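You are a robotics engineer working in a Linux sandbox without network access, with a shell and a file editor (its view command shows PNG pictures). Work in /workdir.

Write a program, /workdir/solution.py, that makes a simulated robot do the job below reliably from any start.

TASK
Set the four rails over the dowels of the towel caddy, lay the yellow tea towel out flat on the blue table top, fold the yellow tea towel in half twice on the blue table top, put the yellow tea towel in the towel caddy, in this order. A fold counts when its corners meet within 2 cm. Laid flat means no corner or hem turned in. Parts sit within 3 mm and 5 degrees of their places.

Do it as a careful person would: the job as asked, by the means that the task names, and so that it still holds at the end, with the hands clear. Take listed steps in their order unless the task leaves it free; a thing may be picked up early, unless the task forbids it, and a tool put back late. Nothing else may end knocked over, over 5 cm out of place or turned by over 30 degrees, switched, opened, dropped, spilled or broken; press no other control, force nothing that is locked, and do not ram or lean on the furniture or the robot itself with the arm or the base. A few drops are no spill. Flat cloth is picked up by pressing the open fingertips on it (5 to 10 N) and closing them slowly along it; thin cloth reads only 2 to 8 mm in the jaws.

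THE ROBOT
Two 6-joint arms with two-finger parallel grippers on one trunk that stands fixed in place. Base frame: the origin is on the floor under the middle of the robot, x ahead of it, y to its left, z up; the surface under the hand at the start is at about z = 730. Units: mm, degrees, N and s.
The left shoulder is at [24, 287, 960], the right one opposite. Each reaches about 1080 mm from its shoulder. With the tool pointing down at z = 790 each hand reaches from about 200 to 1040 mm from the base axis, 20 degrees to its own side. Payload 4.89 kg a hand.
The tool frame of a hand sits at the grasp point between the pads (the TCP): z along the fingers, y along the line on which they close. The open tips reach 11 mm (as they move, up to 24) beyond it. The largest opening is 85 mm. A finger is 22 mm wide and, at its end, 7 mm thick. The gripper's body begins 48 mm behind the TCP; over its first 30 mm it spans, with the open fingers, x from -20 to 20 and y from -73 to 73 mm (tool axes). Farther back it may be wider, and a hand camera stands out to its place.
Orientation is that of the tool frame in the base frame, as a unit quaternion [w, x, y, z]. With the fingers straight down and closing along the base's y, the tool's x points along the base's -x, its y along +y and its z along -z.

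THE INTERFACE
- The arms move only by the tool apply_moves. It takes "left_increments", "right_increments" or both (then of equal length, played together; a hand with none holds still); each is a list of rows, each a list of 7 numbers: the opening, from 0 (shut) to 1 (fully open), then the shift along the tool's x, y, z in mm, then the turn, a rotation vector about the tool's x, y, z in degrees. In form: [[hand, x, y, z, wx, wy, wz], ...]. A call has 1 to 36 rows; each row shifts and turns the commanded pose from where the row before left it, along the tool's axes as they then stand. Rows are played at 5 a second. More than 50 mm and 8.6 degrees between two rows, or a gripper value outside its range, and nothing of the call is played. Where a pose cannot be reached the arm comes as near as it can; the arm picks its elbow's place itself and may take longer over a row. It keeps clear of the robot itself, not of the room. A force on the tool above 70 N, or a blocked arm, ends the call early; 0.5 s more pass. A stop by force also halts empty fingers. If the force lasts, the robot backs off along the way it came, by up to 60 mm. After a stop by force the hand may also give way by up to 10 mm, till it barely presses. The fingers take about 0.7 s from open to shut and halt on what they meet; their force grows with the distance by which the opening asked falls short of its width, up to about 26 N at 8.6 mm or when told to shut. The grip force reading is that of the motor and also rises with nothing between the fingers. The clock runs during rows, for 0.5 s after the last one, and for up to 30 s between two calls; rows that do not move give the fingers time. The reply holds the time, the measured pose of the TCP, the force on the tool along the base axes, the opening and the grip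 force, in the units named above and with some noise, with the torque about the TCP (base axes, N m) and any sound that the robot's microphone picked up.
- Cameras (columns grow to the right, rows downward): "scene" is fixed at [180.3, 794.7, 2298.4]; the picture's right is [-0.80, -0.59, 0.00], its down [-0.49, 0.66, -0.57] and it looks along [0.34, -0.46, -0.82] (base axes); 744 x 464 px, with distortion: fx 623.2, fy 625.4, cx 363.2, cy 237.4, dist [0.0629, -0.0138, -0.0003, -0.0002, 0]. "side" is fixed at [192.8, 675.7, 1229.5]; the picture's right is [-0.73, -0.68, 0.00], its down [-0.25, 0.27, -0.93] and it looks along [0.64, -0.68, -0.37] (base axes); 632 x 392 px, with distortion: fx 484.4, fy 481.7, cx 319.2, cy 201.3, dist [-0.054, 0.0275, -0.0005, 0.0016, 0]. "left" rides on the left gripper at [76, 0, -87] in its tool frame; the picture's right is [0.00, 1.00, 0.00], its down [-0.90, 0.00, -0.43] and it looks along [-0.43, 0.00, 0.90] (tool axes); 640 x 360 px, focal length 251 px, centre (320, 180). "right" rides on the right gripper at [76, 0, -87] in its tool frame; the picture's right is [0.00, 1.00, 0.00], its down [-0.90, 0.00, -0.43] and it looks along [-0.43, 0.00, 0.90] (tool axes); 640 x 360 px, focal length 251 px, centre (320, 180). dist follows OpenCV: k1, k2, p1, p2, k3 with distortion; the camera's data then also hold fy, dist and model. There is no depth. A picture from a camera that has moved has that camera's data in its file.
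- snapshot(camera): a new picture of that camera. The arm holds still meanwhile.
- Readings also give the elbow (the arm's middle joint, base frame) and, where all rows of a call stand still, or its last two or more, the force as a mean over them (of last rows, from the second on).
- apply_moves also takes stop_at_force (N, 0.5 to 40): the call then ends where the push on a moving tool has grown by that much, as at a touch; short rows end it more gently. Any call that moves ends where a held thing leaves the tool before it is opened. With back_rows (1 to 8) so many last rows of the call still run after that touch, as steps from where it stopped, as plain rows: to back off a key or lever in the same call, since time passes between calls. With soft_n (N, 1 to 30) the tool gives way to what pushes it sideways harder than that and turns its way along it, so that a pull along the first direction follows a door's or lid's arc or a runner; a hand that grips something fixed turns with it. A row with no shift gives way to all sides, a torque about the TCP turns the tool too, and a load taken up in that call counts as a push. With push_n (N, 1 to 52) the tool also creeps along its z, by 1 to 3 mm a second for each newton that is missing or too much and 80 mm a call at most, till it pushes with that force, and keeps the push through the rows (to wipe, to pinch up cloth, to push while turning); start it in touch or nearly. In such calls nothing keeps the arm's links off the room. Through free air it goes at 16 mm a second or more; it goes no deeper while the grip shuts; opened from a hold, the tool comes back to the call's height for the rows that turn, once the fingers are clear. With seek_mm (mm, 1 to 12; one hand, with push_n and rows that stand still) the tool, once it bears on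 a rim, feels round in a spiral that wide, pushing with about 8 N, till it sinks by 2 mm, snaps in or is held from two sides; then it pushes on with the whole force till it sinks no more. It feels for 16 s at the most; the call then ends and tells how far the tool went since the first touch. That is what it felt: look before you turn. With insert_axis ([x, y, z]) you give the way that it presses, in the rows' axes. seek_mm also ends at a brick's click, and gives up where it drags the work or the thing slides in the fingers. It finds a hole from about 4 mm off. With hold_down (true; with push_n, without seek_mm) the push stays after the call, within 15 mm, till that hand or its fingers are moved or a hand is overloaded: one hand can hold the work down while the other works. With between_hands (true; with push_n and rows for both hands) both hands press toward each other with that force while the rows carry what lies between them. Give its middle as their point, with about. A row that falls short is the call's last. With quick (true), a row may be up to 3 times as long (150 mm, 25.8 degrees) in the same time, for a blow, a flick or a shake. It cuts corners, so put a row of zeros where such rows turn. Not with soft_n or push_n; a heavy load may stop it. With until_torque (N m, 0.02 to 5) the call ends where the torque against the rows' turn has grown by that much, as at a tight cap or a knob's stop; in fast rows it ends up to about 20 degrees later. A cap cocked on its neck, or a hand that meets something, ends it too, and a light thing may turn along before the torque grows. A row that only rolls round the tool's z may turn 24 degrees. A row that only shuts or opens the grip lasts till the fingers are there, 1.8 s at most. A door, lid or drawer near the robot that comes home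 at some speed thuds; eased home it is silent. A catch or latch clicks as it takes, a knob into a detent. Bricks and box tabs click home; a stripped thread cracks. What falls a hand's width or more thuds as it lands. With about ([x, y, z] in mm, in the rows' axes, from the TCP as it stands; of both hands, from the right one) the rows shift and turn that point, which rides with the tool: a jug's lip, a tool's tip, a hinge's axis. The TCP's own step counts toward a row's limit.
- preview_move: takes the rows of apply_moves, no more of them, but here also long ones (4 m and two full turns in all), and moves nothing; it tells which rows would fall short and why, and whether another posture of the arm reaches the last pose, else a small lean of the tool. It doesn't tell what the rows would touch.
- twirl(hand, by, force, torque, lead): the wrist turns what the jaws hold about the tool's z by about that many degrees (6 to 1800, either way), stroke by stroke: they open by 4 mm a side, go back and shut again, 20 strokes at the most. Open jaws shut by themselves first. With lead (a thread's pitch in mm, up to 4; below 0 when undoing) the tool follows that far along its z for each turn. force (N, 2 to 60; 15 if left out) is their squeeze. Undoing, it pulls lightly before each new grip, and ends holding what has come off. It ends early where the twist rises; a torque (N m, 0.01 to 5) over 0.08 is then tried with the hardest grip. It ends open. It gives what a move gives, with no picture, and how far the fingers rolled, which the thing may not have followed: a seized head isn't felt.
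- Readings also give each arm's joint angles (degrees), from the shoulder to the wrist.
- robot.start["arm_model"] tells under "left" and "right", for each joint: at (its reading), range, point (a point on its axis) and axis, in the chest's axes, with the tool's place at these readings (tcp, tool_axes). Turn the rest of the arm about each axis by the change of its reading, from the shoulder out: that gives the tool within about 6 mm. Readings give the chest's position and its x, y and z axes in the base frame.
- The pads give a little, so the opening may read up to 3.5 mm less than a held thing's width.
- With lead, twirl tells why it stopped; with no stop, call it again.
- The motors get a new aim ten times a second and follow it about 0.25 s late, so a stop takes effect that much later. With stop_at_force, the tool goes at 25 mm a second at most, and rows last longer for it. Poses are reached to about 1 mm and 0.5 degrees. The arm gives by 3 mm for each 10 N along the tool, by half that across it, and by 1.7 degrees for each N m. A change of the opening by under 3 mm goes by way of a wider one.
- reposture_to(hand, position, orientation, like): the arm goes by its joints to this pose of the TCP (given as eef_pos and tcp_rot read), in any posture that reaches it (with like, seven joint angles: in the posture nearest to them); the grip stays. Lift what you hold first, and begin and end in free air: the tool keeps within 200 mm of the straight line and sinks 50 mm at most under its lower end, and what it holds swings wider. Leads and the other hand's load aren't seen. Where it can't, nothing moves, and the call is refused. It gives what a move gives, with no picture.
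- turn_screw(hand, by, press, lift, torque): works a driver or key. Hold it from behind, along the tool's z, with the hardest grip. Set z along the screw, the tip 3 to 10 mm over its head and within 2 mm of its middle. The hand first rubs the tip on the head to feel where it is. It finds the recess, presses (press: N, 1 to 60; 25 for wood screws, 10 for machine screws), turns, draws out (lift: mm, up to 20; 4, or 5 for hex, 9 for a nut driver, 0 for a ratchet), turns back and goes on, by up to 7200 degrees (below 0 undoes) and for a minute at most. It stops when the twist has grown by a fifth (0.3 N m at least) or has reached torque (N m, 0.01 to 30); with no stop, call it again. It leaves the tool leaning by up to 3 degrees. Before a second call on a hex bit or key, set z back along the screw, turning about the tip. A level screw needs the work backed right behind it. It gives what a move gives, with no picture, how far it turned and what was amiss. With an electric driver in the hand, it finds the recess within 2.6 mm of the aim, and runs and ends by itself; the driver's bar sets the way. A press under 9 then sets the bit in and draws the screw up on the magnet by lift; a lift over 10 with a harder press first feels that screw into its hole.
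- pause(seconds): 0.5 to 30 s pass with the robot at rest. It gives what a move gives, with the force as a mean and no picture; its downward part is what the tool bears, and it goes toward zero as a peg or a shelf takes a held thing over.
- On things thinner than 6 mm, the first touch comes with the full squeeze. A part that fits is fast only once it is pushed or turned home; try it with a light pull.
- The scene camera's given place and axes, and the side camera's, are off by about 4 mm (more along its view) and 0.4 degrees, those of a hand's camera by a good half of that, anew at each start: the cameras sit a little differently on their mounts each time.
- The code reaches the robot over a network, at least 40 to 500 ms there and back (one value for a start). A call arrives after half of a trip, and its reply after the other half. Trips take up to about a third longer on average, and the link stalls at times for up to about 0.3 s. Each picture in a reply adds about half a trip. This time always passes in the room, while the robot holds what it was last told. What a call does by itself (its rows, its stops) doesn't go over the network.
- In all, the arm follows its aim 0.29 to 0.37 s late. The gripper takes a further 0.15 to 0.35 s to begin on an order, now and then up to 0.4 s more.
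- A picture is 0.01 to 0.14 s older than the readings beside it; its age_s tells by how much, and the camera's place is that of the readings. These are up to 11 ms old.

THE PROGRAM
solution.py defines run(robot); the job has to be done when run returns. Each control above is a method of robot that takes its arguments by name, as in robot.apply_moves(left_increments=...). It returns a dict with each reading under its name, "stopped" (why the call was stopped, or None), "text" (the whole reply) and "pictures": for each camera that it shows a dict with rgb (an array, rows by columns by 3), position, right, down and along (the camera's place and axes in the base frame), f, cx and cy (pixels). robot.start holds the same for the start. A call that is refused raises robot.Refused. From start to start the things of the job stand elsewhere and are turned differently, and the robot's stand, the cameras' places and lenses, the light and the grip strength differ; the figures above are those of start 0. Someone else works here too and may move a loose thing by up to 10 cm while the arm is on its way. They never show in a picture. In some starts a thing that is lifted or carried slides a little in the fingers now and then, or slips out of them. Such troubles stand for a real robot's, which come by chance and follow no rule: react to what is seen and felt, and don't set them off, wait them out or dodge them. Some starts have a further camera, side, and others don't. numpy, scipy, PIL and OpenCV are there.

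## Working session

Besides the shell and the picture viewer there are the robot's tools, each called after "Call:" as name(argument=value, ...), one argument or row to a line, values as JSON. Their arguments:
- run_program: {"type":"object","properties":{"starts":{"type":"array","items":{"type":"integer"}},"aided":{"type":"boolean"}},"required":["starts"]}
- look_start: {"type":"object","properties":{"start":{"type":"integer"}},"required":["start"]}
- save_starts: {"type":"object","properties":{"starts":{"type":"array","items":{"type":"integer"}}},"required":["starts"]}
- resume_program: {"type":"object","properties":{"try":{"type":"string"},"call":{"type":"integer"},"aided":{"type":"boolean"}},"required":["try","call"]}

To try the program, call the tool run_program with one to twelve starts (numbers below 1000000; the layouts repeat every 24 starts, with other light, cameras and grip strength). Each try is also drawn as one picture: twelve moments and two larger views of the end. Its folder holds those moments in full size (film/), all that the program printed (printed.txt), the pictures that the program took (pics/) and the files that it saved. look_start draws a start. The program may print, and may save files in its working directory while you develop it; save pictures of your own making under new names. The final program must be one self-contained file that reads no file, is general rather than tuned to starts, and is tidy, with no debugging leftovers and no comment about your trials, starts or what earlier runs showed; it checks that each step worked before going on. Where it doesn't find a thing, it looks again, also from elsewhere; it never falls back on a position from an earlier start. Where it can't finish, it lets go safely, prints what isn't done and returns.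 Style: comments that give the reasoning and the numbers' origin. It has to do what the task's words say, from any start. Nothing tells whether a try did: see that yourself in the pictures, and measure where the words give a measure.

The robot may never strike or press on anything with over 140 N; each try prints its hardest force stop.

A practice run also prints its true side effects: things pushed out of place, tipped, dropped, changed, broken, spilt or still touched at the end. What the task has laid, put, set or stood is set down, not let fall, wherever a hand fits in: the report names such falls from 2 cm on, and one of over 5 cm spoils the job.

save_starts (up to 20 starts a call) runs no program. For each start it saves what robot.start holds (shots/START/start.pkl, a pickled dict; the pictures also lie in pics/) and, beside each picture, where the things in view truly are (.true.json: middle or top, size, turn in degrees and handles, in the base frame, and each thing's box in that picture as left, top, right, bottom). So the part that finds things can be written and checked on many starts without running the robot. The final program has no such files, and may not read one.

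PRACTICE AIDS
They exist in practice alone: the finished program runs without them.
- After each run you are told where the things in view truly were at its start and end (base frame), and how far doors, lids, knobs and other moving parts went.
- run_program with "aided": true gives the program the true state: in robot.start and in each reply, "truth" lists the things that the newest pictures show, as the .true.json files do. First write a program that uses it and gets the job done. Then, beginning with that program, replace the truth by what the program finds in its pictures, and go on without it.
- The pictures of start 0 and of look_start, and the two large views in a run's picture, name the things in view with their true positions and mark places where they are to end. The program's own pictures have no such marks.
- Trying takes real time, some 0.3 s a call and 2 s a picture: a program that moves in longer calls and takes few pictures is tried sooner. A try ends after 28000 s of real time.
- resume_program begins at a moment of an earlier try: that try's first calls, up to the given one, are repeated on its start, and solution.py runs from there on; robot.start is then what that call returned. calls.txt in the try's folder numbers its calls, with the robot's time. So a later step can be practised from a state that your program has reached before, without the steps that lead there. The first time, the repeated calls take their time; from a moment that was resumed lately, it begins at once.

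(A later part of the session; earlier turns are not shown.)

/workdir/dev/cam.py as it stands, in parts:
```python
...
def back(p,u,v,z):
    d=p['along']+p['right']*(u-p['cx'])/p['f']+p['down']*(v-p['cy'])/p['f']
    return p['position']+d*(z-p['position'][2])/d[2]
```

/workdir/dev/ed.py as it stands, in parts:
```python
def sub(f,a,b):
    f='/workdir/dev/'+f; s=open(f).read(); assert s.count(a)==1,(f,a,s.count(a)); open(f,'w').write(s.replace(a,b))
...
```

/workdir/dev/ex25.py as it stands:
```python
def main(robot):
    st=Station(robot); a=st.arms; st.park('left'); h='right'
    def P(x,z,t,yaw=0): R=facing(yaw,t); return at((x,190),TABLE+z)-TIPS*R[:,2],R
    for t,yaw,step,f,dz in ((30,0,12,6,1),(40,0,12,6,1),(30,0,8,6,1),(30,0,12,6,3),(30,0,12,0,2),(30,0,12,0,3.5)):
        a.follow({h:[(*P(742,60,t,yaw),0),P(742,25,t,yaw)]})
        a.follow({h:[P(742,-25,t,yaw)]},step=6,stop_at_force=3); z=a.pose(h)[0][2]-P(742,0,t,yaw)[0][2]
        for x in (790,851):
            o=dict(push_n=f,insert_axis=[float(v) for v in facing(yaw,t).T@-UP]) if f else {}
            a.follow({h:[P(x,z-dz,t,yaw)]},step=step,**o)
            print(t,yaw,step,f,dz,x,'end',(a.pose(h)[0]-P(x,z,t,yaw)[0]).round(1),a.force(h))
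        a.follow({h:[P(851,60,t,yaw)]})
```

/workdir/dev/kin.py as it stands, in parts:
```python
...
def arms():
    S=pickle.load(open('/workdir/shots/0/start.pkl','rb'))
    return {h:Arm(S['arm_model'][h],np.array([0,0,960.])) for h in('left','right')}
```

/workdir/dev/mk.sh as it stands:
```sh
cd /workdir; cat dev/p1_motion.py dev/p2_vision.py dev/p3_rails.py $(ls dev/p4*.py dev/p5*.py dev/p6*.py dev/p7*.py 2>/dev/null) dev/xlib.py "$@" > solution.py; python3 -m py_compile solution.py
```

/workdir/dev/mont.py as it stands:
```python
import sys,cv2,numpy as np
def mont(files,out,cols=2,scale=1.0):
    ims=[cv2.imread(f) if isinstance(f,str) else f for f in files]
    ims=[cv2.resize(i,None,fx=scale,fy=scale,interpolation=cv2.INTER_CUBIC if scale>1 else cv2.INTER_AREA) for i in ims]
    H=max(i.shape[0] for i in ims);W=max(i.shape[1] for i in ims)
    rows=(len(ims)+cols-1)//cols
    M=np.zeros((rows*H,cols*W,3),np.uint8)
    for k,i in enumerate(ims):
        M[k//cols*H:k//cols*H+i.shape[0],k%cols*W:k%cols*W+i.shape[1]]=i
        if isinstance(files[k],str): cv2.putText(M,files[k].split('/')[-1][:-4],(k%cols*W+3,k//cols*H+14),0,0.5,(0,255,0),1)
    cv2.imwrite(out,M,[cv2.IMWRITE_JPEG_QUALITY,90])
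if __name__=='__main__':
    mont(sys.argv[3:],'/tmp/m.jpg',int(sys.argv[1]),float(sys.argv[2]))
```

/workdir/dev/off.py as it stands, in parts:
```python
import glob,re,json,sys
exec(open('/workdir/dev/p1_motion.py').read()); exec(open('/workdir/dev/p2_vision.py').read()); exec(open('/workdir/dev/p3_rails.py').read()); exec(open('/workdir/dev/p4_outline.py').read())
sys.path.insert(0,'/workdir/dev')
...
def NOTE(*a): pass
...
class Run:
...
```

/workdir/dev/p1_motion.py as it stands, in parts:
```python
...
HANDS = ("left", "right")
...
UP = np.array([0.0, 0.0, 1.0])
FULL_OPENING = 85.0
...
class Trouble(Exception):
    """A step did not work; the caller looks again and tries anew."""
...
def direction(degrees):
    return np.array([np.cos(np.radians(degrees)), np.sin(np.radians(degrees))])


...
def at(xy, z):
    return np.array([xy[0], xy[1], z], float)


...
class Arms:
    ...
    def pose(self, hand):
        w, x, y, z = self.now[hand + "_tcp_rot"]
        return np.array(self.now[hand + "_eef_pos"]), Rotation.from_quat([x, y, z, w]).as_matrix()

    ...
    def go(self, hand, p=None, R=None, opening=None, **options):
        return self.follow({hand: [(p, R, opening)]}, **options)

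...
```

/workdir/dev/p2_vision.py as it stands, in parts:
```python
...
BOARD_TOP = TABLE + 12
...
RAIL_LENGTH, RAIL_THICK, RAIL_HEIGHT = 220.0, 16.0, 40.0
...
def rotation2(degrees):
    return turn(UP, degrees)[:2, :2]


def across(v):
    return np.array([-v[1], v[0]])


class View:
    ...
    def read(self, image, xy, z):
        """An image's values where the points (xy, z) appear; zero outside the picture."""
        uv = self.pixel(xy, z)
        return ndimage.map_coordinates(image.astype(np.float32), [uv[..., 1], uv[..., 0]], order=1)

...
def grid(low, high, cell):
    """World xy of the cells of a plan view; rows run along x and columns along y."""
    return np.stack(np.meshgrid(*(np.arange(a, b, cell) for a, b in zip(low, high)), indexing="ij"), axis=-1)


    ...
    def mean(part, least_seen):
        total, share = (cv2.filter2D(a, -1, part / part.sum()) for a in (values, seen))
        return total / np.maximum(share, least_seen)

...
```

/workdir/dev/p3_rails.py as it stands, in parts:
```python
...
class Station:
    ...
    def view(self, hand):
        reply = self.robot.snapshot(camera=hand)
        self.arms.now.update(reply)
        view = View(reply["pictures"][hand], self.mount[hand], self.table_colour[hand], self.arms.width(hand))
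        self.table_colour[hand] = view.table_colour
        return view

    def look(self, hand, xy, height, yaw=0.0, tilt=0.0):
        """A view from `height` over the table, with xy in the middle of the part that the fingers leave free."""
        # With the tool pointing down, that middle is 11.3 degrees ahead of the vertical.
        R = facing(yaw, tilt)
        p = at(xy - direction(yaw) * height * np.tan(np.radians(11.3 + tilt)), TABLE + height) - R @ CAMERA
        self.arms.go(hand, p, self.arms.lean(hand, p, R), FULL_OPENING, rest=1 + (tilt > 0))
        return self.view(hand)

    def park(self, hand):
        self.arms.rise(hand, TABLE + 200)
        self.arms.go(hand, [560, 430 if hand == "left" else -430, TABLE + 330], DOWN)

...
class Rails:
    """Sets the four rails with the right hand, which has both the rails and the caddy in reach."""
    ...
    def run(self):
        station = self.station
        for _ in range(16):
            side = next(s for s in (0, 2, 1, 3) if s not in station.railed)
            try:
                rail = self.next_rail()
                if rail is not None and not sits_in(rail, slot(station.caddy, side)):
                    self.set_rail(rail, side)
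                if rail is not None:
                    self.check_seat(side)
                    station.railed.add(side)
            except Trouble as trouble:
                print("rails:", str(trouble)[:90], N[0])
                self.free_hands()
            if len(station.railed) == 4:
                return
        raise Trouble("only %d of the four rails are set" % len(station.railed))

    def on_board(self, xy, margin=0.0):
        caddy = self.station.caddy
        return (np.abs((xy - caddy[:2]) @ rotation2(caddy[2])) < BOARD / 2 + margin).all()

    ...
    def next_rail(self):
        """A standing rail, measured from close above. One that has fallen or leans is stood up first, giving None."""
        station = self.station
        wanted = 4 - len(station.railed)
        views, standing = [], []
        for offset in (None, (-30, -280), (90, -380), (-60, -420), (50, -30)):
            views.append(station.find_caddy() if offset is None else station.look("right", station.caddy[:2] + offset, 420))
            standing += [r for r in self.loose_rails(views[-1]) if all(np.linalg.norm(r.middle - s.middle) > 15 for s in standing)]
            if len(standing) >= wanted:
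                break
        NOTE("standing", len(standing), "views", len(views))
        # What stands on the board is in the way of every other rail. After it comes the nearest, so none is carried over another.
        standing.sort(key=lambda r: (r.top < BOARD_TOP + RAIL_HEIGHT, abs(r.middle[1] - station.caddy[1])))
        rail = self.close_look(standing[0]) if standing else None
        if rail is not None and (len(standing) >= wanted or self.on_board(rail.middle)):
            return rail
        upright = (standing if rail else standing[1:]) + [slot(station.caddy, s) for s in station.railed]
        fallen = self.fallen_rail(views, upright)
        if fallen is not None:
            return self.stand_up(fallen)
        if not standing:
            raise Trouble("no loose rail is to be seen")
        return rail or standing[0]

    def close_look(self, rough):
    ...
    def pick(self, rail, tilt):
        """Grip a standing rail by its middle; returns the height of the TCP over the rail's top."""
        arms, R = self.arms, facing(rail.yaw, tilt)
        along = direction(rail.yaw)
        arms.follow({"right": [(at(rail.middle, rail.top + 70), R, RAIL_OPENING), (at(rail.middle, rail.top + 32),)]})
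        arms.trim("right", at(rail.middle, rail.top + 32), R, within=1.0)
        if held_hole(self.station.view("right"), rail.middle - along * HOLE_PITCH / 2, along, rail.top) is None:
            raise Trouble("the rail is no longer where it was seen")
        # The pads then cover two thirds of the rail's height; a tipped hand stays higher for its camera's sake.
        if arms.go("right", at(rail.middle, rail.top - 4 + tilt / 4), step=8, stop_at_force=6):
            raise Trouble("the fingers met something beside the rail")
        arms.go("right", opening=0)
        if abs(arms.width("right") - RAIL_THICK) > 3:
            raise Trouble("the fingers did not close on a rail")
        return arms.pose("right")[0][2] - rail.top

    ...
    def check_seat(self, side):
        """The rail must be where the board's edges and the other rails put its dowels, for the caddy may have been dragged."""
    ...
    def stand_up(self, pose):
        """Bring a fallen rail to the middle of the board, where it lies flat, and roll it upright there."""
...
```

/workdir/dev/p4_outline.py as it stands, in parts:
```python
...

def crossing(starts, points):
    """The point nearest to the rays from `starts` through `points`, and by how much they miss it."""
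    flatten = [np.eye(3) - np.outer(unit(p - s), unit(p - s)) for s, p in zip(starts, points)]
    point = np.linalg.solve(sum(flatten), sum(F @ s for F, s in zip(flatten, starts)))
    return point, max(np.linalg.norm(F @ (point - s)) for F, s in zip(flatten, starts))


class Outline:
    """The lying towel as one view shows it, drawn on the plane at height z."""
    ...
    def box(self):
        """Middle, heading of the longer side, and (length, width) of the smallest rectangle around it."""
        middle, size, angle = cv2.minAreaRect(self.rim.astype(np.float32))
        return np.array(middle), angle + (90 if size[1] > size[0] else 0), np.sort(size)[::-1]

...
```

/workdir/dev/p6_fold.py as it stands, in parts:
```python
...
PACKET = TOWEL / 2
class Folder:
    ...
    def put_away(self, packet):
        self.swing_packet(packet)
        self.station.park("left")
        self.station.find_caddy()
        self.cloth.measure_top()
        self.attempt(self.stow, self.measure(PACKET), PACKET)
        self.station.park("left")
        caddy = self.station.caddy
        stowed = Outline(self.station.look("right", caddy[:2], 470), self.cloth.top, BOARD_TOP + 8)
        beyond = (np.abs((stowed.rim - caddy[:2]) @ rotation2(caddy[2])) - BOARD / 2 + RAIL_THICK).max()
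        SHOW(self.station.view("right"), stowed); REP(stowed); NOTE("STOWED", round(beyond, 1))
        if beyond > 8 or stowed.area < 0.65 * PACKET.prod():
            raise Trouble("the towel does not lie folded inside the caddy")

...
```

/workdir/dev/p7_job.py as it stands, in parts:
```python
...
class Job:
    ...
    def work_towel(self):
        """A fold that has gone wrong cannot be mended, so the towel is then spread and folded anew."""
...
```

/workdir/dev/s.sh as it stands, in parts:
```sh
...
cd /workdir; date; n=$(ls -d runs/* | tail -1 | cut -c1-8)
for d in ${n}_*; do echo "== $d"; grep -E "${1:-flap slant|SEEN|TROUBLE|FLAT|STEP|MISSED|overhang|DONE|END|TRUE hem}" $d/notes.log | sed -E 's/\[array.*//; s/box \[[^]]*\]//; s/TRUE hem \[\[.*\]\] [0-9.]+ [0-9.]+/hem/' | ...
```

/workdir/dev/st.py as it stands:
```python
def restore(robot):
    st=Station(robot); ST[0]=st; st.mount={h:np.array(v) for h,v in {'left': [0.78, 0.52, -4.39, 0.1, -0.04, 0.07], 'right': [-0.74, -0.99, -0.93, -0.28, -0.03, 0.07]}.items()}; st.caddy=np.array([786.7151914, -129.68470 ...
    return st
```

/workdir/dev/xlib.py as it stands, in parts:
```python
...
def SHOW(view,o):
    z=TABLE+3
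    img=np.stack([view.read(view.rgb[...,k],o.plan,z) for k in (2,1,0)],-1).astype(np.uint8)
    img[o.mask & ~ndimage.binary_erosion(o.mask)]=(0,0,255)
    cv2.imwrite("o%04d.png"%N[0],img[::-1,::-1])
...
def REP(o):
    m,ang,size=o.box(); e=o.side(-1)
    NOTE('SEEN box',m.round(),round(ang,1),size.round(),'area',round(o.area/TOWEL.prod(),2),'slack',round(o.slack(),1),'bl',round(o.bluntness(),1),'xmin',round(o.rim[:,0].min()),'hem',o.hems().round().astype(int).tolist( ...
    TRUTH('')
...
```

```bash
cd /workdir; sed -n 251,490p dev/p5_towel.py; cat dev/xlib.py; cat dev/ex24.py; cat dev/ed.py
```

```text
    def put_down(self):
        """Leave the towel on the table, however it lies. With the fingers down, what is draped over them slides off."""
        holder = self.recover()
        if holder:
            with contextlib.suppress(Trouble):
                self.carry(**{holder: [((self.near + 130, self.lane - 20), 330, DOWN), ((self.near + 190, self.lane - 60), 35, DOWN)]})
            self.back_off(holder)

    def back_off(self, hand):
        """Open, draw the fingers back out of the cloth and park."""
        arms = self.arms
        with contextlib.suppress(Trouble):
            p, R = arms.aim[hand]
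            arms.follow({hand: [(None, None, max(arms.opening[hand], 40)), (p - 60 * R[:, 2] + 10 * UP,)]})
        arms.get_clear(hand, TABLE + 200)
        with contextlib.suppress(Trouble):
            self.station.park(hand)


class Spreader:
    """Lays the towel out flat.

    The lowest point of a hanging towel is a corner, and the lowest under a corner is the opposite one.
    Laid down by those two, it shows the other two as tips, which gives the ends of a long hem.
    """

    def __init__(self, cloth):
        self.cloth, self.arms, self.station = cloth, cloth.arms, cloth.station
        self.R = {}                            # how each hand is turned while it holds the towel
        self.sides = itertools.cycle((20, -50, 100, -120))      # a heap is tried from another side each time

    def run(self, holder=None):
        """Look, take the step that the towel's state calls for, and look again; returns the flat towel's outline."""
        cloth = self.cloth
        passes = draws = 0
        for attempt in range(24):
            try:
                outline = None if holder else cloth.survey()
                if holder or not self.lies_spread(outline):
                    passes = draws = 0
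                    self.lay_by_corners(holder or self.pinch_heap(outline))
                elif outline.rim[:, 0].min() < cloth.near + 4 and draws < 3:
                    draws += 1
                    self.draw_in(outline)
                elif self.lies_flat(outline, ease=max(attempt - 8, 0) / 16):
                    return outline
                elif passes < (3 if outline.box()[2][0] > TOWEL[0] - 22 else 1) and self.near_hem_open(outline):
                    passes, draws = passes + 1, 0
                    self.lay_by_near_hem(outline)
                else:
                    passes = draws = 0
                    self.lay_by_corners(self.pinch_heap(outline))
                holder = None
                self.station.park("right")
            except Trouble as trouble:
                print("spreading:", str(trouble)[:90], N[0]); NOTE("TROUBLE", str(trouble)[:110])
                # Trouble twice with the towel in hand means that it hangs badly; it is then taken up afresh.
                holder = cloth.put_down() if holder else cloth.recover(keep=HANDS[attempt % 2])
        raise Trouble("the towel does not come to lie flat")

    @staticmethod
    def lies_spread(outline):
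        return outline.area > 0.6 * TOWEL.prod() and abs(wrap(outline.box()[1] - 90, 180)) < 25

    @staticmethod
    def lies_flat(outline, ease):
        # The cloth bends in steps of some 30 mm, so a turned-in hem takes that much off its size and a
        # turned-in corner 20 mm off the tip. Blur adds 5 mm to the size and rounds a tip by up to 12,
        # or more in poor light, for which `ease` (0 to 1) allows.
        sized = (np.abs(outline.box()[2] - TOWEL - 5) < 13).all() and (outline.hems() > (0.96 - 0.02 * ease) * TOWEL.repeat(2)).all()
        return sized and outline.slack() < 22 and outline.bluntness() < 12.5 + 4 * ease

    @staticmethod
    def near_hem_open(outline):
        ends = outline.side(-1)
        return 380 < np.linalg.norm(ends[0] - ends[1]) < 510 and outline.stray(*ends) < 30

    def draw_in(self, outline):
        """Draw a spread towel wholly on to the table, pressing as far from its far hem as it stands being pushed."""
        ahead, left = outline.axes()
        far = (outline.rim @ ahead).max() * ahead + outline.box()[0] @ left * left
        ends = far + np.outer((1, -1), left) * outline.box()[2][0] / 2
        self.cloth.draw_side(ends, -110, max(self.cloth.near + TOWEL[1] + 24, far[0] + 15))

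    def pinch_heap(self, outline):
        """Pinch the towel a little inside its rim, where it is in the left hand's easy reach."""
        cloth = self.cloth
        depth = ndimage.distance_transform_edt(outline.mask)[outline.mask] * outline.CELL
        points, middle = outline.points, outline.points.mean(0)
        easy = np.array([cloth.near + 135, cloth.lane - 40])
        cost = 5 * np.abs(depth - 28) - points @ direction(heading(easy - middle) + next(self.sides))
        cost += 10 * np.linalg.norm(points - np.clip(points, (cloth.near + 40, cloth.right + 50), (cloth.near + 330, cloth.left - 40)), axis=1)
        caddy = self.station.caddy
        cost += 1e4 * (np.abs((np.abs((points - caddy[:2]) @ rotation2(caddy[2])) - BOARD / 2 + RAIL_THICK / 2).max(1)) < 60)      # keep off the rails
        spot = points[np.argmin(cost)]
        cloth.pinch("left", spot, wrap(heading(middle - spot) + 90, 180), opening=45)
        return "left"

    def eye(self, hand, under, yaw):
        """Look at what hangs `under` this xy from 300 mm away and 30 degrees above, so that the blue top lies behind it."""
        view = self.station.look(hand, under + 178 * direction(yaw), 240, yaw, tilt=52)
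        mask = self.cloth.top.towel_in(view, 300)
        grips = hanging_corners(view, mask, under, BITE)
        SHOW2(view, mask, grips and grips[0])
        return view.position, grips

    def hang(self, holder, under, height, step=20):
        self.cloth.carry(**{holder: [(under, height, self.R[holder])]}, step=step)

    def find_lowest(self, holder, taker, under, yaw):
        """Bring the lowest corner close over the table and find it in two views; None if they disagree."""
        for tolerance in (30, 30, 45, 60, np.inf):
            first, seen = self.eye(taker, under, yaw - 18)
            too_high = seen[0][2] - TABLE - 85 if seen else 110
            if seen and abs(too_high) < tolerance:
                break
            height = self.cloth.tips(holder)[2] - too_high
            if not 280 < height < 700:
                raise Trouble("the towel does not hang free")
            self.hang(holder, under, height)
        second, again = self.eye(taker, under, yaw + 18)
        for pair in zip(seen or [], again or []):
            point, miss = crossing((first, second), pair)
            NOTE("tip", point.round(), "miss", round(miss, 1), "length", round(self.cloth.tips(holder)[2] + TABLE - point[2]))
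            if miss < 8 and np.linalg.norm(point[:2] - under) < 130 and TABLE + 30 < point[2] < TABLE + 190:
                return point
        return None

    def take_lowest(self, holder, taker):
        """Hang the towel from one hand and grip its lowest corner with the other; returns the drop between them."""
        cloth, arms = self.cloth, self.arms
        under = np.array([cloth.near + 145, cloth.right + (190 if holder == "left" else 140)])
        start = cloth.tips(holder)
        cloth.carry(**{holder: [(start[:2], max(start[2], 300), self.R[holder]), (under, 630, self.R[holder])]}, step=40)
        for swing in (0, 25, -22, 10):
            yaw = (40 if taker == "right" else -10) + swing
            point = self.find_lowest(holder, taker, under, yaw)
            if point is None:
                continue
            # The camera hangs some 55 mm under the taking hand, and the right one comes over the caddy's rails.
            lift = max(TABLE + (110 if taker == "right" else 75) - point[2], 0)
            if lift > 3:
                self.hang(holder, under, cloth.tips(holder)[2] + lift, step=10)
            R = self.R[taker] = facing(yaw, 65)
            grip = point + lift * UP + 2 * R[:, 2]
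            arms.follow({taker: [(grip - 130 * R[:, 2], R), (grip - 60 * R[:, 2],)]})
            arms.go(taker, grip, step=12)
            arms.go(taker, opening=0)
            NOTE("took", taker, arms.width(taker))
            if cloth.holds(taker) and not cloth.holds(taker, layers=8):
                return cloth.tips(holder)[2] + TABLE - grip[2]
            arms.follow({taker: [(None, None, FULL_OPENING), (grip - 130 * R[:, 2],)]})
        raise Trouble("the hanging corner could not be gripped")

    def level(self, taker, drop, span, height):
        """Bring the hands side by side. They part first, or the lower one would come up under the cloth."""
        cloth = self.cloth
        low = cloth.tips(taker)[2] + 50
        high = low + np.sqrt(max((0.88 * drop) ** 2 - span ** 2, 0))
        cloth.carry(**{h: [((cloth.near + 180, cloth.lane - 30 + SIDE[h] * span / 2), z, self.R[h])
                           for z in (low if h == taker else max(high, height), height)] for h in HANDS})

    def take_diagonal(self, holder):
        """From any hold to two opposite corners in the hands; returns how far apart these are."""
        cloth, arms = self.cloth, self.arms
        self.R[holder] = arms.aim[holder][1]
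        for handed in range(4):
            taker = HANDS[holder == "left"]
            drop = self.take_lowest(holder, taker)
            self.level(taker, drop, max(0.6 * drop, 220), 320)
            # The diagonal is 610 mm, less two bites; a long hem would end under 480.
            if handed and drop > 440:
                cloth.abreast(cloth.lane - 30, drop - 70, self.R, (180, 350), step=30)
                if cloth.stretch(600) > 490:
                    return cloth.span()
                cloth.abreast(cloth.lane - 30, 0.6 * drop, self.R, (180, 320), step=30)
            p, R = arms.aim[holder]
            clear = p - 120 * R[:, 2] + 60 * UP
            arms.follow({holder: [(None, None, 60), (p - 60 * R[:, 2],), (clear, arms.lean(holder, clear, R))]})
            holder = taker
        raise Trouble("two opposite corners were not found")

    def take_long_hem(self, holder):
        """From two opposite corners to the two ends of a long hem; returns how far apart these are."""
        cloth = self.cloth
        span = self.take_diagonal(holder) - 15
        TRUTH("diagonal", "scene")
        self.R = {"left": facing(-50, 30), "right": facing(60, 15)}
        y = cloth.right + 25 + span / 2
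        cloth.iron(y, span, self.R, 270, 295, height=50)
        cloth.carry(left=[((cloth.near + 300, y + span / 2), 16, facing(-90, 15))], step=12)
        cloth.let_go("left", away=(0, 35), opening=40)
        # Two flaps now lie one on the other, tips toward the robot. The upper one must be lifted: the lower
        # one would take the other along, draped over its hem. The stripes in the middle tell which is which.
        view = self.station.look("left", np.array([cloth.near + 170, y + 40]), 560)
        flaps = cloth.outline(view)
        if flaps.area < 0.2 * TOWEL.prod():
            raise Trouble("the towel does not lie where it was laid")
        slant = stripe_slant(view, flaps.points.mean(0) + [10, 0], 45)
        taker = "right" if slant > 0 else "left"
        end = flaps.corner(direction(80))
        ends = {"left": end.tip, "right": cloth.tips("right")[:2]}
        mate = ends[HANDS[taker == "left"]]
        corner = flaps.corner(direction(180 - 25 * SIDE[taker]))
        if np.linalg.norm(corner.tip - mate) < 360:                 # the lower flap's tip; the upper one stands out beside it
            corner = flaps.corner(SIDE[taker] * across(unit(ends[taker] - corner.tip)))
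        apart = np.linalg.norm(corner.tip - mate)
        NOTE("flap slant", round(slant, 2), taker, corner.tip.round(), round(apart), round(heading(corner.inward))); TRUTH("flaps")
        if corner.tip[0] > cloth.near + 200 or not 360 < apart < 530:
            raise Trouble("the other end of the long hem does not lie open")
        if taker == "right":
            cloth.pinch("left", end.tip + 35 * end.inward, -90, opening=60)
            cloth.let_go("right", opening=40)
        cloth.pinch(taker, corner.tip + 32 * corner.inward, wrap(heading(corner.inward), 180) - 90)
        self.R["left"] = pitched("left", 0)
        self.R[taker] = pitched(taker, 0)
        cloth.abreast(cloth.lane, 300, self.R, (200, 200))
        cloth.abreast(cloth.lane, 370, self.R, (180, 420))
        span = cloth.stretch(500)
        TRUTH("hem", "scene")
        if not 380 < span < 490:
            raise Trouble("the hands do not hold the two ends of a long hem")
        return span

    def lay_by_corners(self, holder):
        cloth = self.cloth
        span = self.take_long_hem(holder) - 8
        # The right camera passes over the caddy's rails, so the hands stay up.
        cloth.iron(cloth.lane, span, self.R, TOWEL[1] - BITE, 290, height=40, pull=50)
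        cloth.let_go(*HANDS, away=(25, 0), opening=40)

    def lay_by_near_hem(self, outline):
        """Turn the towel over by its near hem: what was turned in at the far one hangs free and falls open."""
        cloth = self.cloth
        y, span = cloth.take_near_side(outline, layers=1, overhang=18)
        cloth.lift_near_side(y, span, (-28, 130, 35), (-28, 260, 10), (-28, 370, 0))
        TRUTH("hung", "scene")
        # It is let go with 50 mm still over the edge: farther in, the right hand runs out of reach.
        cloth.iron(cloth.lane, span, {h: pitched(h, 0) for h in HANDS}, TOWEL[1] - 10, 278, height=17, pull=50)
        cloth.let_go(*HANDS, away=(42, 0), rise=-2, opening=20)
import time
LOGS=[]
def LOG(*a): open("moves.log","a").write(" ".join(map(str,a))+"\n")
Z=730
def things(a,name): return [t for t in a.now['truth'] if t['name']==name]
def snap(a,c):
    r=a.robot.snapshot(camera=c); a.now.update(r); return r['pictures'][c]
def tw(a,c='scene'):
    snap(a,c); t=things(a,'yellow tea towel')
    if not t: snap(a,'scene'); t=things(a,'yellow tea towel')
    t=t[0]; C=np.array(t['own_corners']); print('TOWEL',C.astype(int).tolist(),t['lies_open'],t['top_z'],[round(np.linalg.norm(C[i]-C[i-1])) for i in range(4)],'call',N[0]); return C
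N=[0]; LIMIT=[1e9]
class Stop(Exception): pass
class Count:
    def __init__(s,r): s.r=r; s.start=r.start; s.Refused=r.Refused
    def __getattr__(s,k):
        def f(**kw):
            N[0]+=1; r=getattr(s.r,k)(**kw)
            if r.get('time',0)>LIMIT[0]: NOTE('END'); raise Stop()
            return r
        return f
def pinch(a,spots,w=40,force=7,rows=3,lift=40):
    a.follow({h:[(at(p,840),R,w),(at(p,768),)] for h,(p,R) in spots.items()})
    for h,(p,R) in spots.items():
        a.go(h,at(p,735),step=6,stop_at_force=4,rest=0)
        a.follow({h:[(None,None,w*(1-i/rows)) for i in range(rows+1)]},push_n=force)
        a.go(h,a.aim[h][0]+[0,0,8])
    a.follow({h:[(a.aim[h][0]+[0,0,lift],)] for h in spots})
    print('PINCH',[a.width(h) for h in spots])
def drag(a,h,p,q,R=DOWN,force=4,w=0):
    R=a.lean(h,at(p,750),R)
    a.follow({h:[(at(p,840),R,w),(at(p,768),)]})
    a.go(h,at(p,735),step=6,stop_at_force=3,rest=0)
    a.go(h,at(q,a.aim[h][0][2]),step=10,push_n=force)
    a.go(h,a.aim[h][0]+[0,0,60])
def hem_pinch(a,h,E,v,bite,w,rise,force=7,rows=3,yaw=None,lift=30,end=None):
    """E hem point, v outward unit; inner finger `rise` higher than the outer."""
    u=np.array([v[1],-v[0]]); R0=facing(heading(u) if yaw is None else yaw)
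    def RR(w): return turn([u[0],u[1],0],-np.degrees(np.arcsin(rise/(max(w,end or w0)+7))))@R0
    w0=w
    R=RR(w); P=at(E-v*(bite-w/2),0)-R[:,2]*20*[1,1,0]
    a.follow({h:[(at(P,820),R,w),(at(P,766),)]})
    a.go(h,at(P,735),step=6,stop_at_force=4,rest=0)
    a.follow({h:[(None,None,w)]*2},push_n=force,rest=3)
    print('  touch z',a.pose(h)[0][2],'F',a.force(h),'torque',np.array(a.now[h+'_torque'])[:2]@u)
    a.follow({h:[(None,RR(w*(1-i/rows)),w*(1-i/rows)) for i in range(1,rows+1)]},push_n=force)
    z=a.pose(h)[0]; w1=a.width(h)
    a.go(h,a.aim[h][0]+[0,0,lift],R0)
    print('PINCH',(bite,w,rise,force),z,w1,a.width(h))
    return P[:2]
np.set_printoptions(suppress=True,linewidth=200)
def NOTE(*a): open("notes.log","a").write("[%d] "%N[0]+" ".join(map(str,a))+"\n")
def run(robot):
    import traceback
    try: main(Count(robot))
    except Stop: pass
    except Exception as e:
        open("trace.log","w").write(traceback.format_exc()); print("CRASH",repr(e)[:150],N[0])
ST=[None]
def SHOW(view,o):
    z=TABLE+3
    img=np.stack([view.read(view.rgb[...,k],o.plan,z) for k in (2,1,0)],-1).astype(np.uint8)
    img[o.mask & ~ndimage.binary_erosion(o.mask)]=(0,0,255)
    cv2.imwrite("o%04d.png"%N[0],img[::-1,::-1])
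def TRUTH(tag,cam=None):
    a=ST[0].arms
    if 'truth' not in a.now: return
    if cam: snap(a,cam)
    t=things(a,'yellow tea towel')
    if not t: return NOTE('TRUE',tag,'unseen')
    t=t[0]; C=np.array(t['own_corners'])
    NOTE('TRUE',tag,str(C.astype(int).tolist()).replace(' ',''),t['lies_open'],t['top_z'],[round(np.linalg.norm(C[i]-C[i-1])) for i in range(4)])
    return C
def SNAP(c=None):
    a=ST[0].arms; snap(a,c if c else 'side' if 'side' in a.robot.start['pictures'] else 'scene')
def begin(robot):
    st=Station(robot); ST[0]=st
    st.park('left'); st.find_caddy(); st.park('right')
    try: st.calibrate('left')
    except Trouble as e: NOTE('TROUBLE',e)
    return st
def SHOW2(view,mask,tip):
    img=view.rgb[...,::-1].astype(np.uint8).copy(); img[mask & ~ndimage.binary_erosion(mask)]=(0,0,255)
    if tip is not None: cv2.circle(img,tuple(int(v) for v in view.pixel(tip[:2],tip[2])),5,(0,255,0),1)
    cv2.imwrite("h%04d.png"%N[0],img[::-1,::-1])
def REP(o):
    m,ang,size=o.box(); e=o.side(-1)
    NOTE('SEEN box',m.round(),round(ang,1),size.round(),'area',round(o.area/TOWEL.prod(),2),'slack',round(o.slack(),1),'bl',round(o.bluntness(),1),'xmin',round(o.rim[:,0].min()),'hem',o.hems().round().astype(int).tolist(),round(o.stray(*e)))
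    TRUTH('')
def SHOW3(view,m):
    plan=grid(m-150,m+150,1.5); img=np.stack([view.read(view.rgb[...,k],plan,TABLE+6) for k in (2,1,0)],-1).astype(np.uint8)
    cv2.rectangle(img,(70,70),(130,130),(0,0,255),1); cv2.imwrite("s%04d.png"%N[0],img[::-1,::-1])
def main(robot):
    LIMIT[0]=1300
    j=Job(robot); ST[0]=j.station; j.run()
def sub(f,a,b):
    f='/workdir/dev/'+f; s=open(f).read(); assert s.count(a)==1,(f,a,s.count(a)); open(f,'w').write(s.replace(a,b))
def between(f,a,b,new):
    f='/workdir/dev/'+f; s=open(f).read(); i=s.index(a); j=s.index(b,i) if b else len(s); open(f,'w').write(s[:i]+new+s[j:])
```

```bash
cd /workdir; cp -r dev /tmp/dev_backup_1305; python3 - <<'EOF'
exec(open('dev/ed.py').read())
sub('p3_rails.py','for _ in range(16):','for _ in range(30):')
sub('p3_rails.py','''        if fallen is not None:
            return self.stand_up(fallen)
        if not standing:
            raise Trouble("no loose rail is to be seen")
        return rail or standing[0]
''','''        if fallen is not None and (rail is None or not self.must_wait(fallen, standing)):
            return self.stand_up(fallen)
        if not standing:
            raise Trouble("no loose rail is to be seen")
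        return rail or standing[0]

    def must_wait(self, fallen, standing):
        """Close beside a standing rail the fingers have no room, so that one goes first, if the board is free for it."""
        spine = fallen[:2] + np.linspace(-0.5, 0.5, 12)[:, None] * RAIL_LENGTH * direction(fallen[2])
        crowded = any((np.abs((spine - r.middle) @ rotation2(r.yaw)) < [RAIL_LENGTH / 2, 55]).all(1).any() for r in standing)
        return crowded and not any(self.on_board(xy, 18) for xy in spine)
''')
sub('p3_rails.py','''        if arms.go("right", at(rail.middle, rail.top - 4 + tilt / 4), step=8, stop_at_force=6):
            raise Trouble("the fingers met something beside the rail")
''','''        grip = at(rail.middle, rail.top - 4 + tilt / 4)
        if arms.go("right", grip, step=8, stop_at_force=6):
            if arms.pose("right")[0][2] > grip[2] + 5:
                raise Trouble("the fingers met something beside the rail")
            arms.go("right", grip + 5 * UP)                         # the tips just reach a rail that lies beside it
''')
sub('p4_outline.py','''def crossing(starts, points):''','''def stripes_askew(view, middle, along, z):
    """Whether a patch of the folded towel's stripes runs otherwise than across it, as where a corner is turned back."""
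    plan = middle + grid((-103, -78), (107, 79), 1.0) @ np.array([along, across(along)])
    stripes = view.read(view.yellowness, plan, z)
    lengthwise, sideways = (ndimage.gaussian_filter(stripes, 2.5, order=o) for o in ((1, 0), (0, 1)))
    # Up to 27 degrees of slant are free. Wrinkles then stay under a tenth of the limit, and a turned corner is far over it.
    askew = np.clip(sideways ** 2 - 0.25 * lengthwise ** 2, 0, None)
    return ndimage.uniform_filter(askew, 40).max() > 0.4 * (lengthwise ** 2).mean()


def crossing(starts, points):''')
sub('p6_fold.py','''        stowed = Outline(self.station.look("right", caddy[:2], 470), self.cloth.top, BOARD_TOP + 8)
''','''        view = self.station.look("right", caddy[:2], 470)
        stowed = Outline(view, self.cloth.top, BOARD_TOP + 8)
''')
sub('p6_fold.py','''        SHOW(self.station.view("right"), stowed); REP(stowed); NOTE("STOWED", round(beyond, 1))
        if beyond > 8 or stowed.area < 0.65 * PACKET.prod():
''','''        SHOW(view, stowed); REP(stowed); NOTE("STOWED", round(beyond, 1))
        askew = stripes_askew(view, stowed.box()[0], direction(caddy[2]), BOARD_TOP + 8)
        if beyond > 8 or askew or stowed.area < 0.65 * PACKET.prod():
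''')
EOF
sh dev/mk.sh dev/ex24.py; cat dev/off.py; cat dev/state.py; ls runs | tail -30; grep -n "CAL\|STOWED" runs/064_*119*/notes.log
```

```text
import glob,re,json,sys
exec(open('/workdir/dev/p1_motion.py').read()); exec(open('/workdir/dev/p2_vision.py').read()); exec(open('/workdir/dev/p3_rails.py').read()); exec(open('/workdir/dev/p4_outline.py').read())
sys.path.insert(0,'/workdir/dev')
from mont import mont
np.set_printoptions(suppress=True,linewidth=200)
def NOTE(*a): pass
def load(p):
    j=json.load(open(p[:-4]+'.json')); j['rgb']=cv2.imread(p)[...,::-1]; return j
class Run:
    def __init__(s,d):
        s.d=d; s.notes=open(d+'/notes.log').read().split('\n')
        s.calls=[int(l.split()[0]) for l in open(d+'/calls.txt') if 'snapshot' in l and l[0].isdigit()]
        s.ps=[p for p in sorted(glob.glob(d+'/pics/*.png'),key=lambda p:int(p.split('/')[-1].split('_')[0])) if not p.split('/')[-1].startswith('000')]
        s.mount={h:np.zeros(6) for h in HANDS}; s.col={}
        for l in s.notes:
            if ' CAL ' in l: s.mount[l.split()[2]]=np.array(re.findall(r'\[([^\]]*)\]',l)[2].split(),float)
        for h in HANDS:
            p=next((p for p in s.ps if p.endswith(h+'.png')),None)
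            if p: s.col[h]=View(load(p)).table_colour
    def path(s,call): return s.ps[s.calls.index(call)]
    def view(s,call,opening=85):
        p=s.path(call); h=p.split('_')[-1][:-4]
        return View(load(p),s.mount[h],s.col[h],opening)
def tcp(v):
    j=v.picture; r,d,a=(np.array(j[k]) for k in ('right','down','along'))
    z=-0.43*d+0.9*a; x=-0.9*d-0.43*a; R=np.array([unit(x),r,unit(z)]).T
    return np.array(j['position'])-R@CAMERA,R
import sys,re
d,call=sys.argv[1],int(sys.argv[2]); m={}; cad=None
for l in open('runs/%s/notes.log'%d):
    if int(l[1:l.index(']')])>call: break
    g=re.findall(r'\[([^\]]*)\]',l)
    if ' CAL ' in l: m[l.split()[2]]=[float(v) for v in g[2].split()]; cad=[float(v) for v in g[1].split()]
    if 'byrails' in l and len(g)>1: cad=[float(v) for v in g[1].split()]
print("""def restore(robot):
    st=Station(robot); ST[0]=st; st.mount={h:np.array(v) for h,v in %r.items()}; st.caddy=np.array(%r); st.railed={0,1,2,3}
    return st"""%(m,cad))
058_start92
058_start94
059_start80
060_start80
061_start80
062_start100
062_start101
062_start102
062_start103
062_start104
062_start105
062_start106
062_start107
062_start108
062_start109
062_start81
062_start82
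063_start81
064_start103
064_start104
064_start110
064_start111
064_start112
064_start113
064_start114
064_start115
064_start116
064_start117
064_start118
064_start119
2:[16] CAL left [ 784.65 -124.66    0.12] [ 1.04 -0.35 -1.21  0.09  0.15  0.16] [410 503 176 537] 1.0
4:[32] CAL right [ 785.14 -124.7     0.55] [-0.84 -0.81 -0.19  0.07 -0.07 -0.64] [445 747 412 735] 0.98
96:[314] STOWED -4.2
```

```bash
cd /workdir; cat > /tmp/sd6.py <<'EOF'
exec(open('/workdir/dev/off.py').read())
def metric(view, middle, along, z):
    plan = middle + grid((-103, -78), (107, 79), 1.0) @ np.array([along, across(along)])
    stripes = view.read(view.yellowness, plan, z)
    lengthwise, sideways = (ndimage.gaussian_filter(stripes, 2.5, order=o) for o in ((1, 0), (0, 1)))
    askew = np.clip(sideways ** 2 - 0.25 * lengthwise ** 2, 0, None)
    return round(float(ndimage.uniform_filter(askew, 40).max() / (lengthwise ** 2).mean()),3)
def tru(l):
    try: return np.array(json.loads(re.search(r'\[\[.*\]\]',l)[0]),float)
    except Exception: return None
def box(l):
    m=re.search(r'box \[ *(-?[\d.]+) +(-?[\d.]+) *\] (-?[\d.]+) \[ *([\d.]+) +([\d.]+)',l); return np.array([float(m[1]),float(m[2])]),float(m[3]),float(m[4])
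gap=lambda C: -1 if C is None else round(max(np.linalg.norm(a-b) for a in C for b in C))
cl=lambda l:int(l[1:l.index(']')])
out=[]
for d in sorted(sum([glob.glob('/workdir/runs/%s_*'%a) for a in sys.argv[1:]],[])):
    try: r=Run(d)
    except Exception: continue
    L=r.notes
    for i,l in enumerate(L):
        if 'STOWED' not in l: continue
        try:
            by=[x for x in L[:i] if 'byrails [' in x][-1]; cad=np.array(re.findall(r'\[([^\]]*)\]',by)[1].split(),float)
            m2,a2,l2=box(L[i-2]); out.append((d[14:17]+'_'+d[23:],gap(tru(L[i-1])),metric(r.view(cl(L[i-2])),m2,direction(cad[2]),BOARD_TOP+8)))
        except Exception as e: print(d,repr(e)[:60])
print(out)
EOF
python3 /tmp/sd6.py 053 054 055 056 057 058 062 064; python3 dev/state.py 064_start119 314; tail -5 runs/064_start119/calls.txt
```

```text
[('055_61', 17, 0.001), ('055_65', 13, 0.003), ('055_66', 113, 0.003), ('055_67', 5, 0.009), ('055_69', 12, 0.001), ('055_71', 10, 0.002), ('055_72', 6, 0.001), ('055_73', 11, 0.001), ('055_76', 11, 0.001), ('055_78', 8, 0.001), ('055_79', 34, 0.002), ('058_63', 6, 0.002), ('058_66', 18, 0.001), ('058_79', 12, 0.002), ('058_80', 26, 0.001), ('058_82', 19, 0.001), ('058_83', 8, 0.003), ('058_85', 13, 0.003), ('058_86', 10, 0.001), ('058_91', 13, 0.001), ('058_92', 19, 0.001), ('058_94', 9, 0.001), ('062_100', 23, 0.001), ('062_101', 13, 0.003), ('062_102', 9, 0.001), ('062_104', 25, 0.002), ('062_105', 15, 0.001), ('062_106', 20, 0.018), ('062_107', 6, 0.002), ('062_109', 20, 0.001), ('062_81', 16, 0.001), ('062_82', 12, 0.001), ('064_103', 13, 0.002), ('064_104', 6, 0.002), ('064_110', 12, 0.002), ('064_111', 13, 0.002), ('064_112', 9, 0.002), ('064_113', 13, 0.001), ('064_114', 12, 0.002), ('064_115', 16, 0.002), ('064_116', 5, 0.001), ('064_117', 10,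 0.005), ('064_119', 232, 2.498)]
def restore(robot):
    st=Station(robot); ST[0]=st; st.mount={h:np.array(v) for h,v in {'left': [1.04, -0.35, -1.21, 0.09, 0.15, 0.16], 'right': [-0.84, -0.81, -0.19, 0.07, -0.07, -0.64]}.items()}; st.caddy=np.array([786.33758114, -124.18686447, 1.17061549]); st.railed={0,1,2,3}
    return st
322 673.5 s snapshot
323 675.5 s apply_moves
324 676.5 s apply_moves
325 677.5 s apply_moves
326 680.7 s apply_moves
```

```bash
cd /workdir; python3 - <<'EOF'
exec(open('dev/ed.py').read())
sub('p4_outline.py','> 0.4 * (lengthwise ** 2).mean()','> 0.3 * (lengthwise ** 2).mean()')
EOF
python3 dev/state.py 064_start119 314 > dev/ex25.py; cat >> dev/ex25.py <<'EOF'
def main(robot):
    LIMIT[0]=1700
    j=Job(robot); j.station=st=restore(robot); j.rails=Rails(st)
    for h in HANDS: st.arms.opening[h]=FULL_OPENING
    j.work_towel()
    for side in range(4): j.rails.check_seat(side)
    for h in HANDS: st.park(h)
    NOTE('DONE')
EOF
sh dev/mk.sh dev/ex25.py
```

```text
(no output)
```

Call:
resume_program(
  try="064_start119",
  call=314,
  aided=true,
)

```text
start 119: the program ran to its end; ended at 1123 s after 199 calls; force stops 0; side effects: none; picture: runs/065_start119/film.png
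truly, at the start (base frame, mm): caddy rail middle [703.0, -289.0, 750.0], turned 5.0 degrees; caddy rail middle [834.0, -378.0, 750.0], turned -4.0 degrees; caddy rail middle [814.0, -427.0, 750.0], turned 0.0 degrees; caddy rail middle [712.0, -541.0, 750.0], turned 27.0 degrees; yellow tea towel middle [846.0, 285.0, 754.0], its own corners [[932.0, 323.0, 731.0], [909.0, 204.0, 731.0], [843.0, 224.0, 805.0], [856.0, 380.0, 733.0]], 21% lying open; blue table top top [860.0, 10.0, 730.0], turned -90.0 degrees; towel caddy top [785.0, -125.0, 742.0], turned -90.0 degrees; towel caddy middle [785.0, -125.0, 743.0], turned -90.0 degrees
truly, at the end (base frame, mm): caddy rail middle [936.0, -124.0, 762.0], turned 90.0 degrees; caddy rail middle [636.0, -126.0, 762.0], turned 91.0 degrees; caddy rail middle [785.0, -9.0, 762.0], turned 1.0 degrees; caddy rail middle [787.0, -241.0, 762.0], turned 0.0 degrees; yellow tea towel middle [795.0, -122.0, 746.0], its own corners [[907.0, -216.0, 743.0], [909.0, -209.0, 753.0], [908.0, -207.0, 747.0], [907.0, -214.0, 746.0]], 26% lying open; blue table top top [860.0, 10.0, 730.0], turned -90.0 degrees; towel caddy top [786.0, -125.0, 742.0], turned -90.0 degrees
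```

```bash
cd /workdir; cat runs/065_start119/printed.txt | head; cut -c1-170 runs/065_start119/notes.log | grep -v "TRUE" | head -50
```

```text
[2] byrails [ 785.95225646 -124.41206184    1.13585333]
[6] top 585 3 649
[8] SEEN box [ 793. -140.] 0.5 [232. 189.] area 0.22 slack 18.3 bl 6.3 xmin 678 hem [176, 182, 230, 215] 7
[13] pinch left [700. -70.] 53 1.6
[24] tip [679. 224. 844.] miss 0.1 length 313
[27] took right 2.0
[34] tip [683. 174. 864.] miss 2.0 length 496
[37] took left 1.5
[40] stretch 600 567.0 [ 0.3 -2.6 -0.6] [-0.5  1.6  0.3] [1.5, 2.0]
[47] flap slant -0.91 left [673. 423.] 446 -19
[52] pinch left [704. 413.] -109 2.6
[55] stretch 500 438.0 [-0.1 -1.7  1. ] [-0.4  2.2 -0.6] [2.6, 2.0]
[64] SEEN box [767. 287.] 97.7 [498. 307.] area 0.81 slack 28.2 bl 9.0 xmin 588 hem [489, 491, 298, 276] 13
[73] SEEN box [807. 292.] 90.5 [501. 300.] area 0.79 slack 26.5 bl 6.3 xmin 655 hem [480, 494, 296, 272] 14
[80] ends {'left': 534, 'right': 37}
[84] overhang 1 6 [2.0, 2.2] [array([ 0. , -1.2,  3.4]), array([-1. , -0.5,  3.1])]
[93] SEEN box [722. 298.] 87.3 [495. 320.] area 0.84 slack 34.9 bl 11.4 xmin 571 hem [489, 494, 303, 282] 14
[102] SEEN box [782. 292.] 89.4 [498. 361.] area 1.0 slack 11.5 bl 5.6 xmin 601 hem [492, 489, 351, 351] 10
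[102] FLAT 899.0
[102] STEP first_fold
[107] pinch left [789. 525.] -91 2.9
[112] pinch right [784.  62.] -91 2.9
[114] stretch 488.52064176749997 473.0 [-0.4 -2.   0.9] [0.1 0.7 0. ] [2.9, 2.9]
[121] SEEN box [709. 288.] 90.4 [500. 181.] area 0.5 slack 7.1 bl 3.2 xmin 619 hem [494, 495, 174, 176] 6
[130] SEEN box [848. 187.] 1.4 [496. 181.] area 0.49 slack 13.1 bl 6.7 xmin 598 hem [166, 171, 486, 492] 2
[130] STEP second_fold
[136] ends {'left': 268, 'right': 91}
[140] overhang 2 6 [2.8, 2.7] [array([1.6, 1.1, 4.9]), array([ 0.2, -0.5,  0.2])]
[142] far [[861.0, 279.0], [871.0, 105.0]]
[144] far [862. 279.]
[151] SEEN box [743. 186.] 3.5 [249. 184.] area 0.25 slack 6.4 bl 5.5 xmin 616 hem [174, 179, 243, 243] 2
[159] byrails [ 786.47715835 -123.92935467    1.08863461]
[163] top 584 3 649
[167] SEEN box [735. 146.] 178.2 [251. 188.] area 0.26 slack 10.5 bl 8.3 xmin 608 hem [182, 174, 243, 245] 2
[167] STEP stow
[173] ends {'left': 245, 'right': 61}
[177] overhang 4 6 [4.2, 4.0] [array([ 0.9, -0.3,  4. ]), array([1. , 0.8, 5. ])]
[187] SEEN box [ 792. -118.] 177.9 [221. 184.] area 0.22 slack 11.1 bl 6.1 xmin 682 hem [170, 173, 218, 218] 1
[187] STOWED -4.4
[189] byrails [ 786.29133542 -124.86591387    1.04864705]
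[189]   seat 0 None [ 0.  -0.1] -0.4
[191] byrails [ 786.74542087 -124.6129417     1.06580826]
[191]   seat 1 None [-0.9 -0.2] 0.4
[193] byrails [ 786.56193848 -124.6944277     1.08200213]
[193]   seat 2 None [-0.7 -0.2] 0.1
[195] byrails [ 786.60760113 -124.64641026    1.03531979]
[195]   seat 3 None [-0.3 -0.3] -0.1
[199] DONE
```

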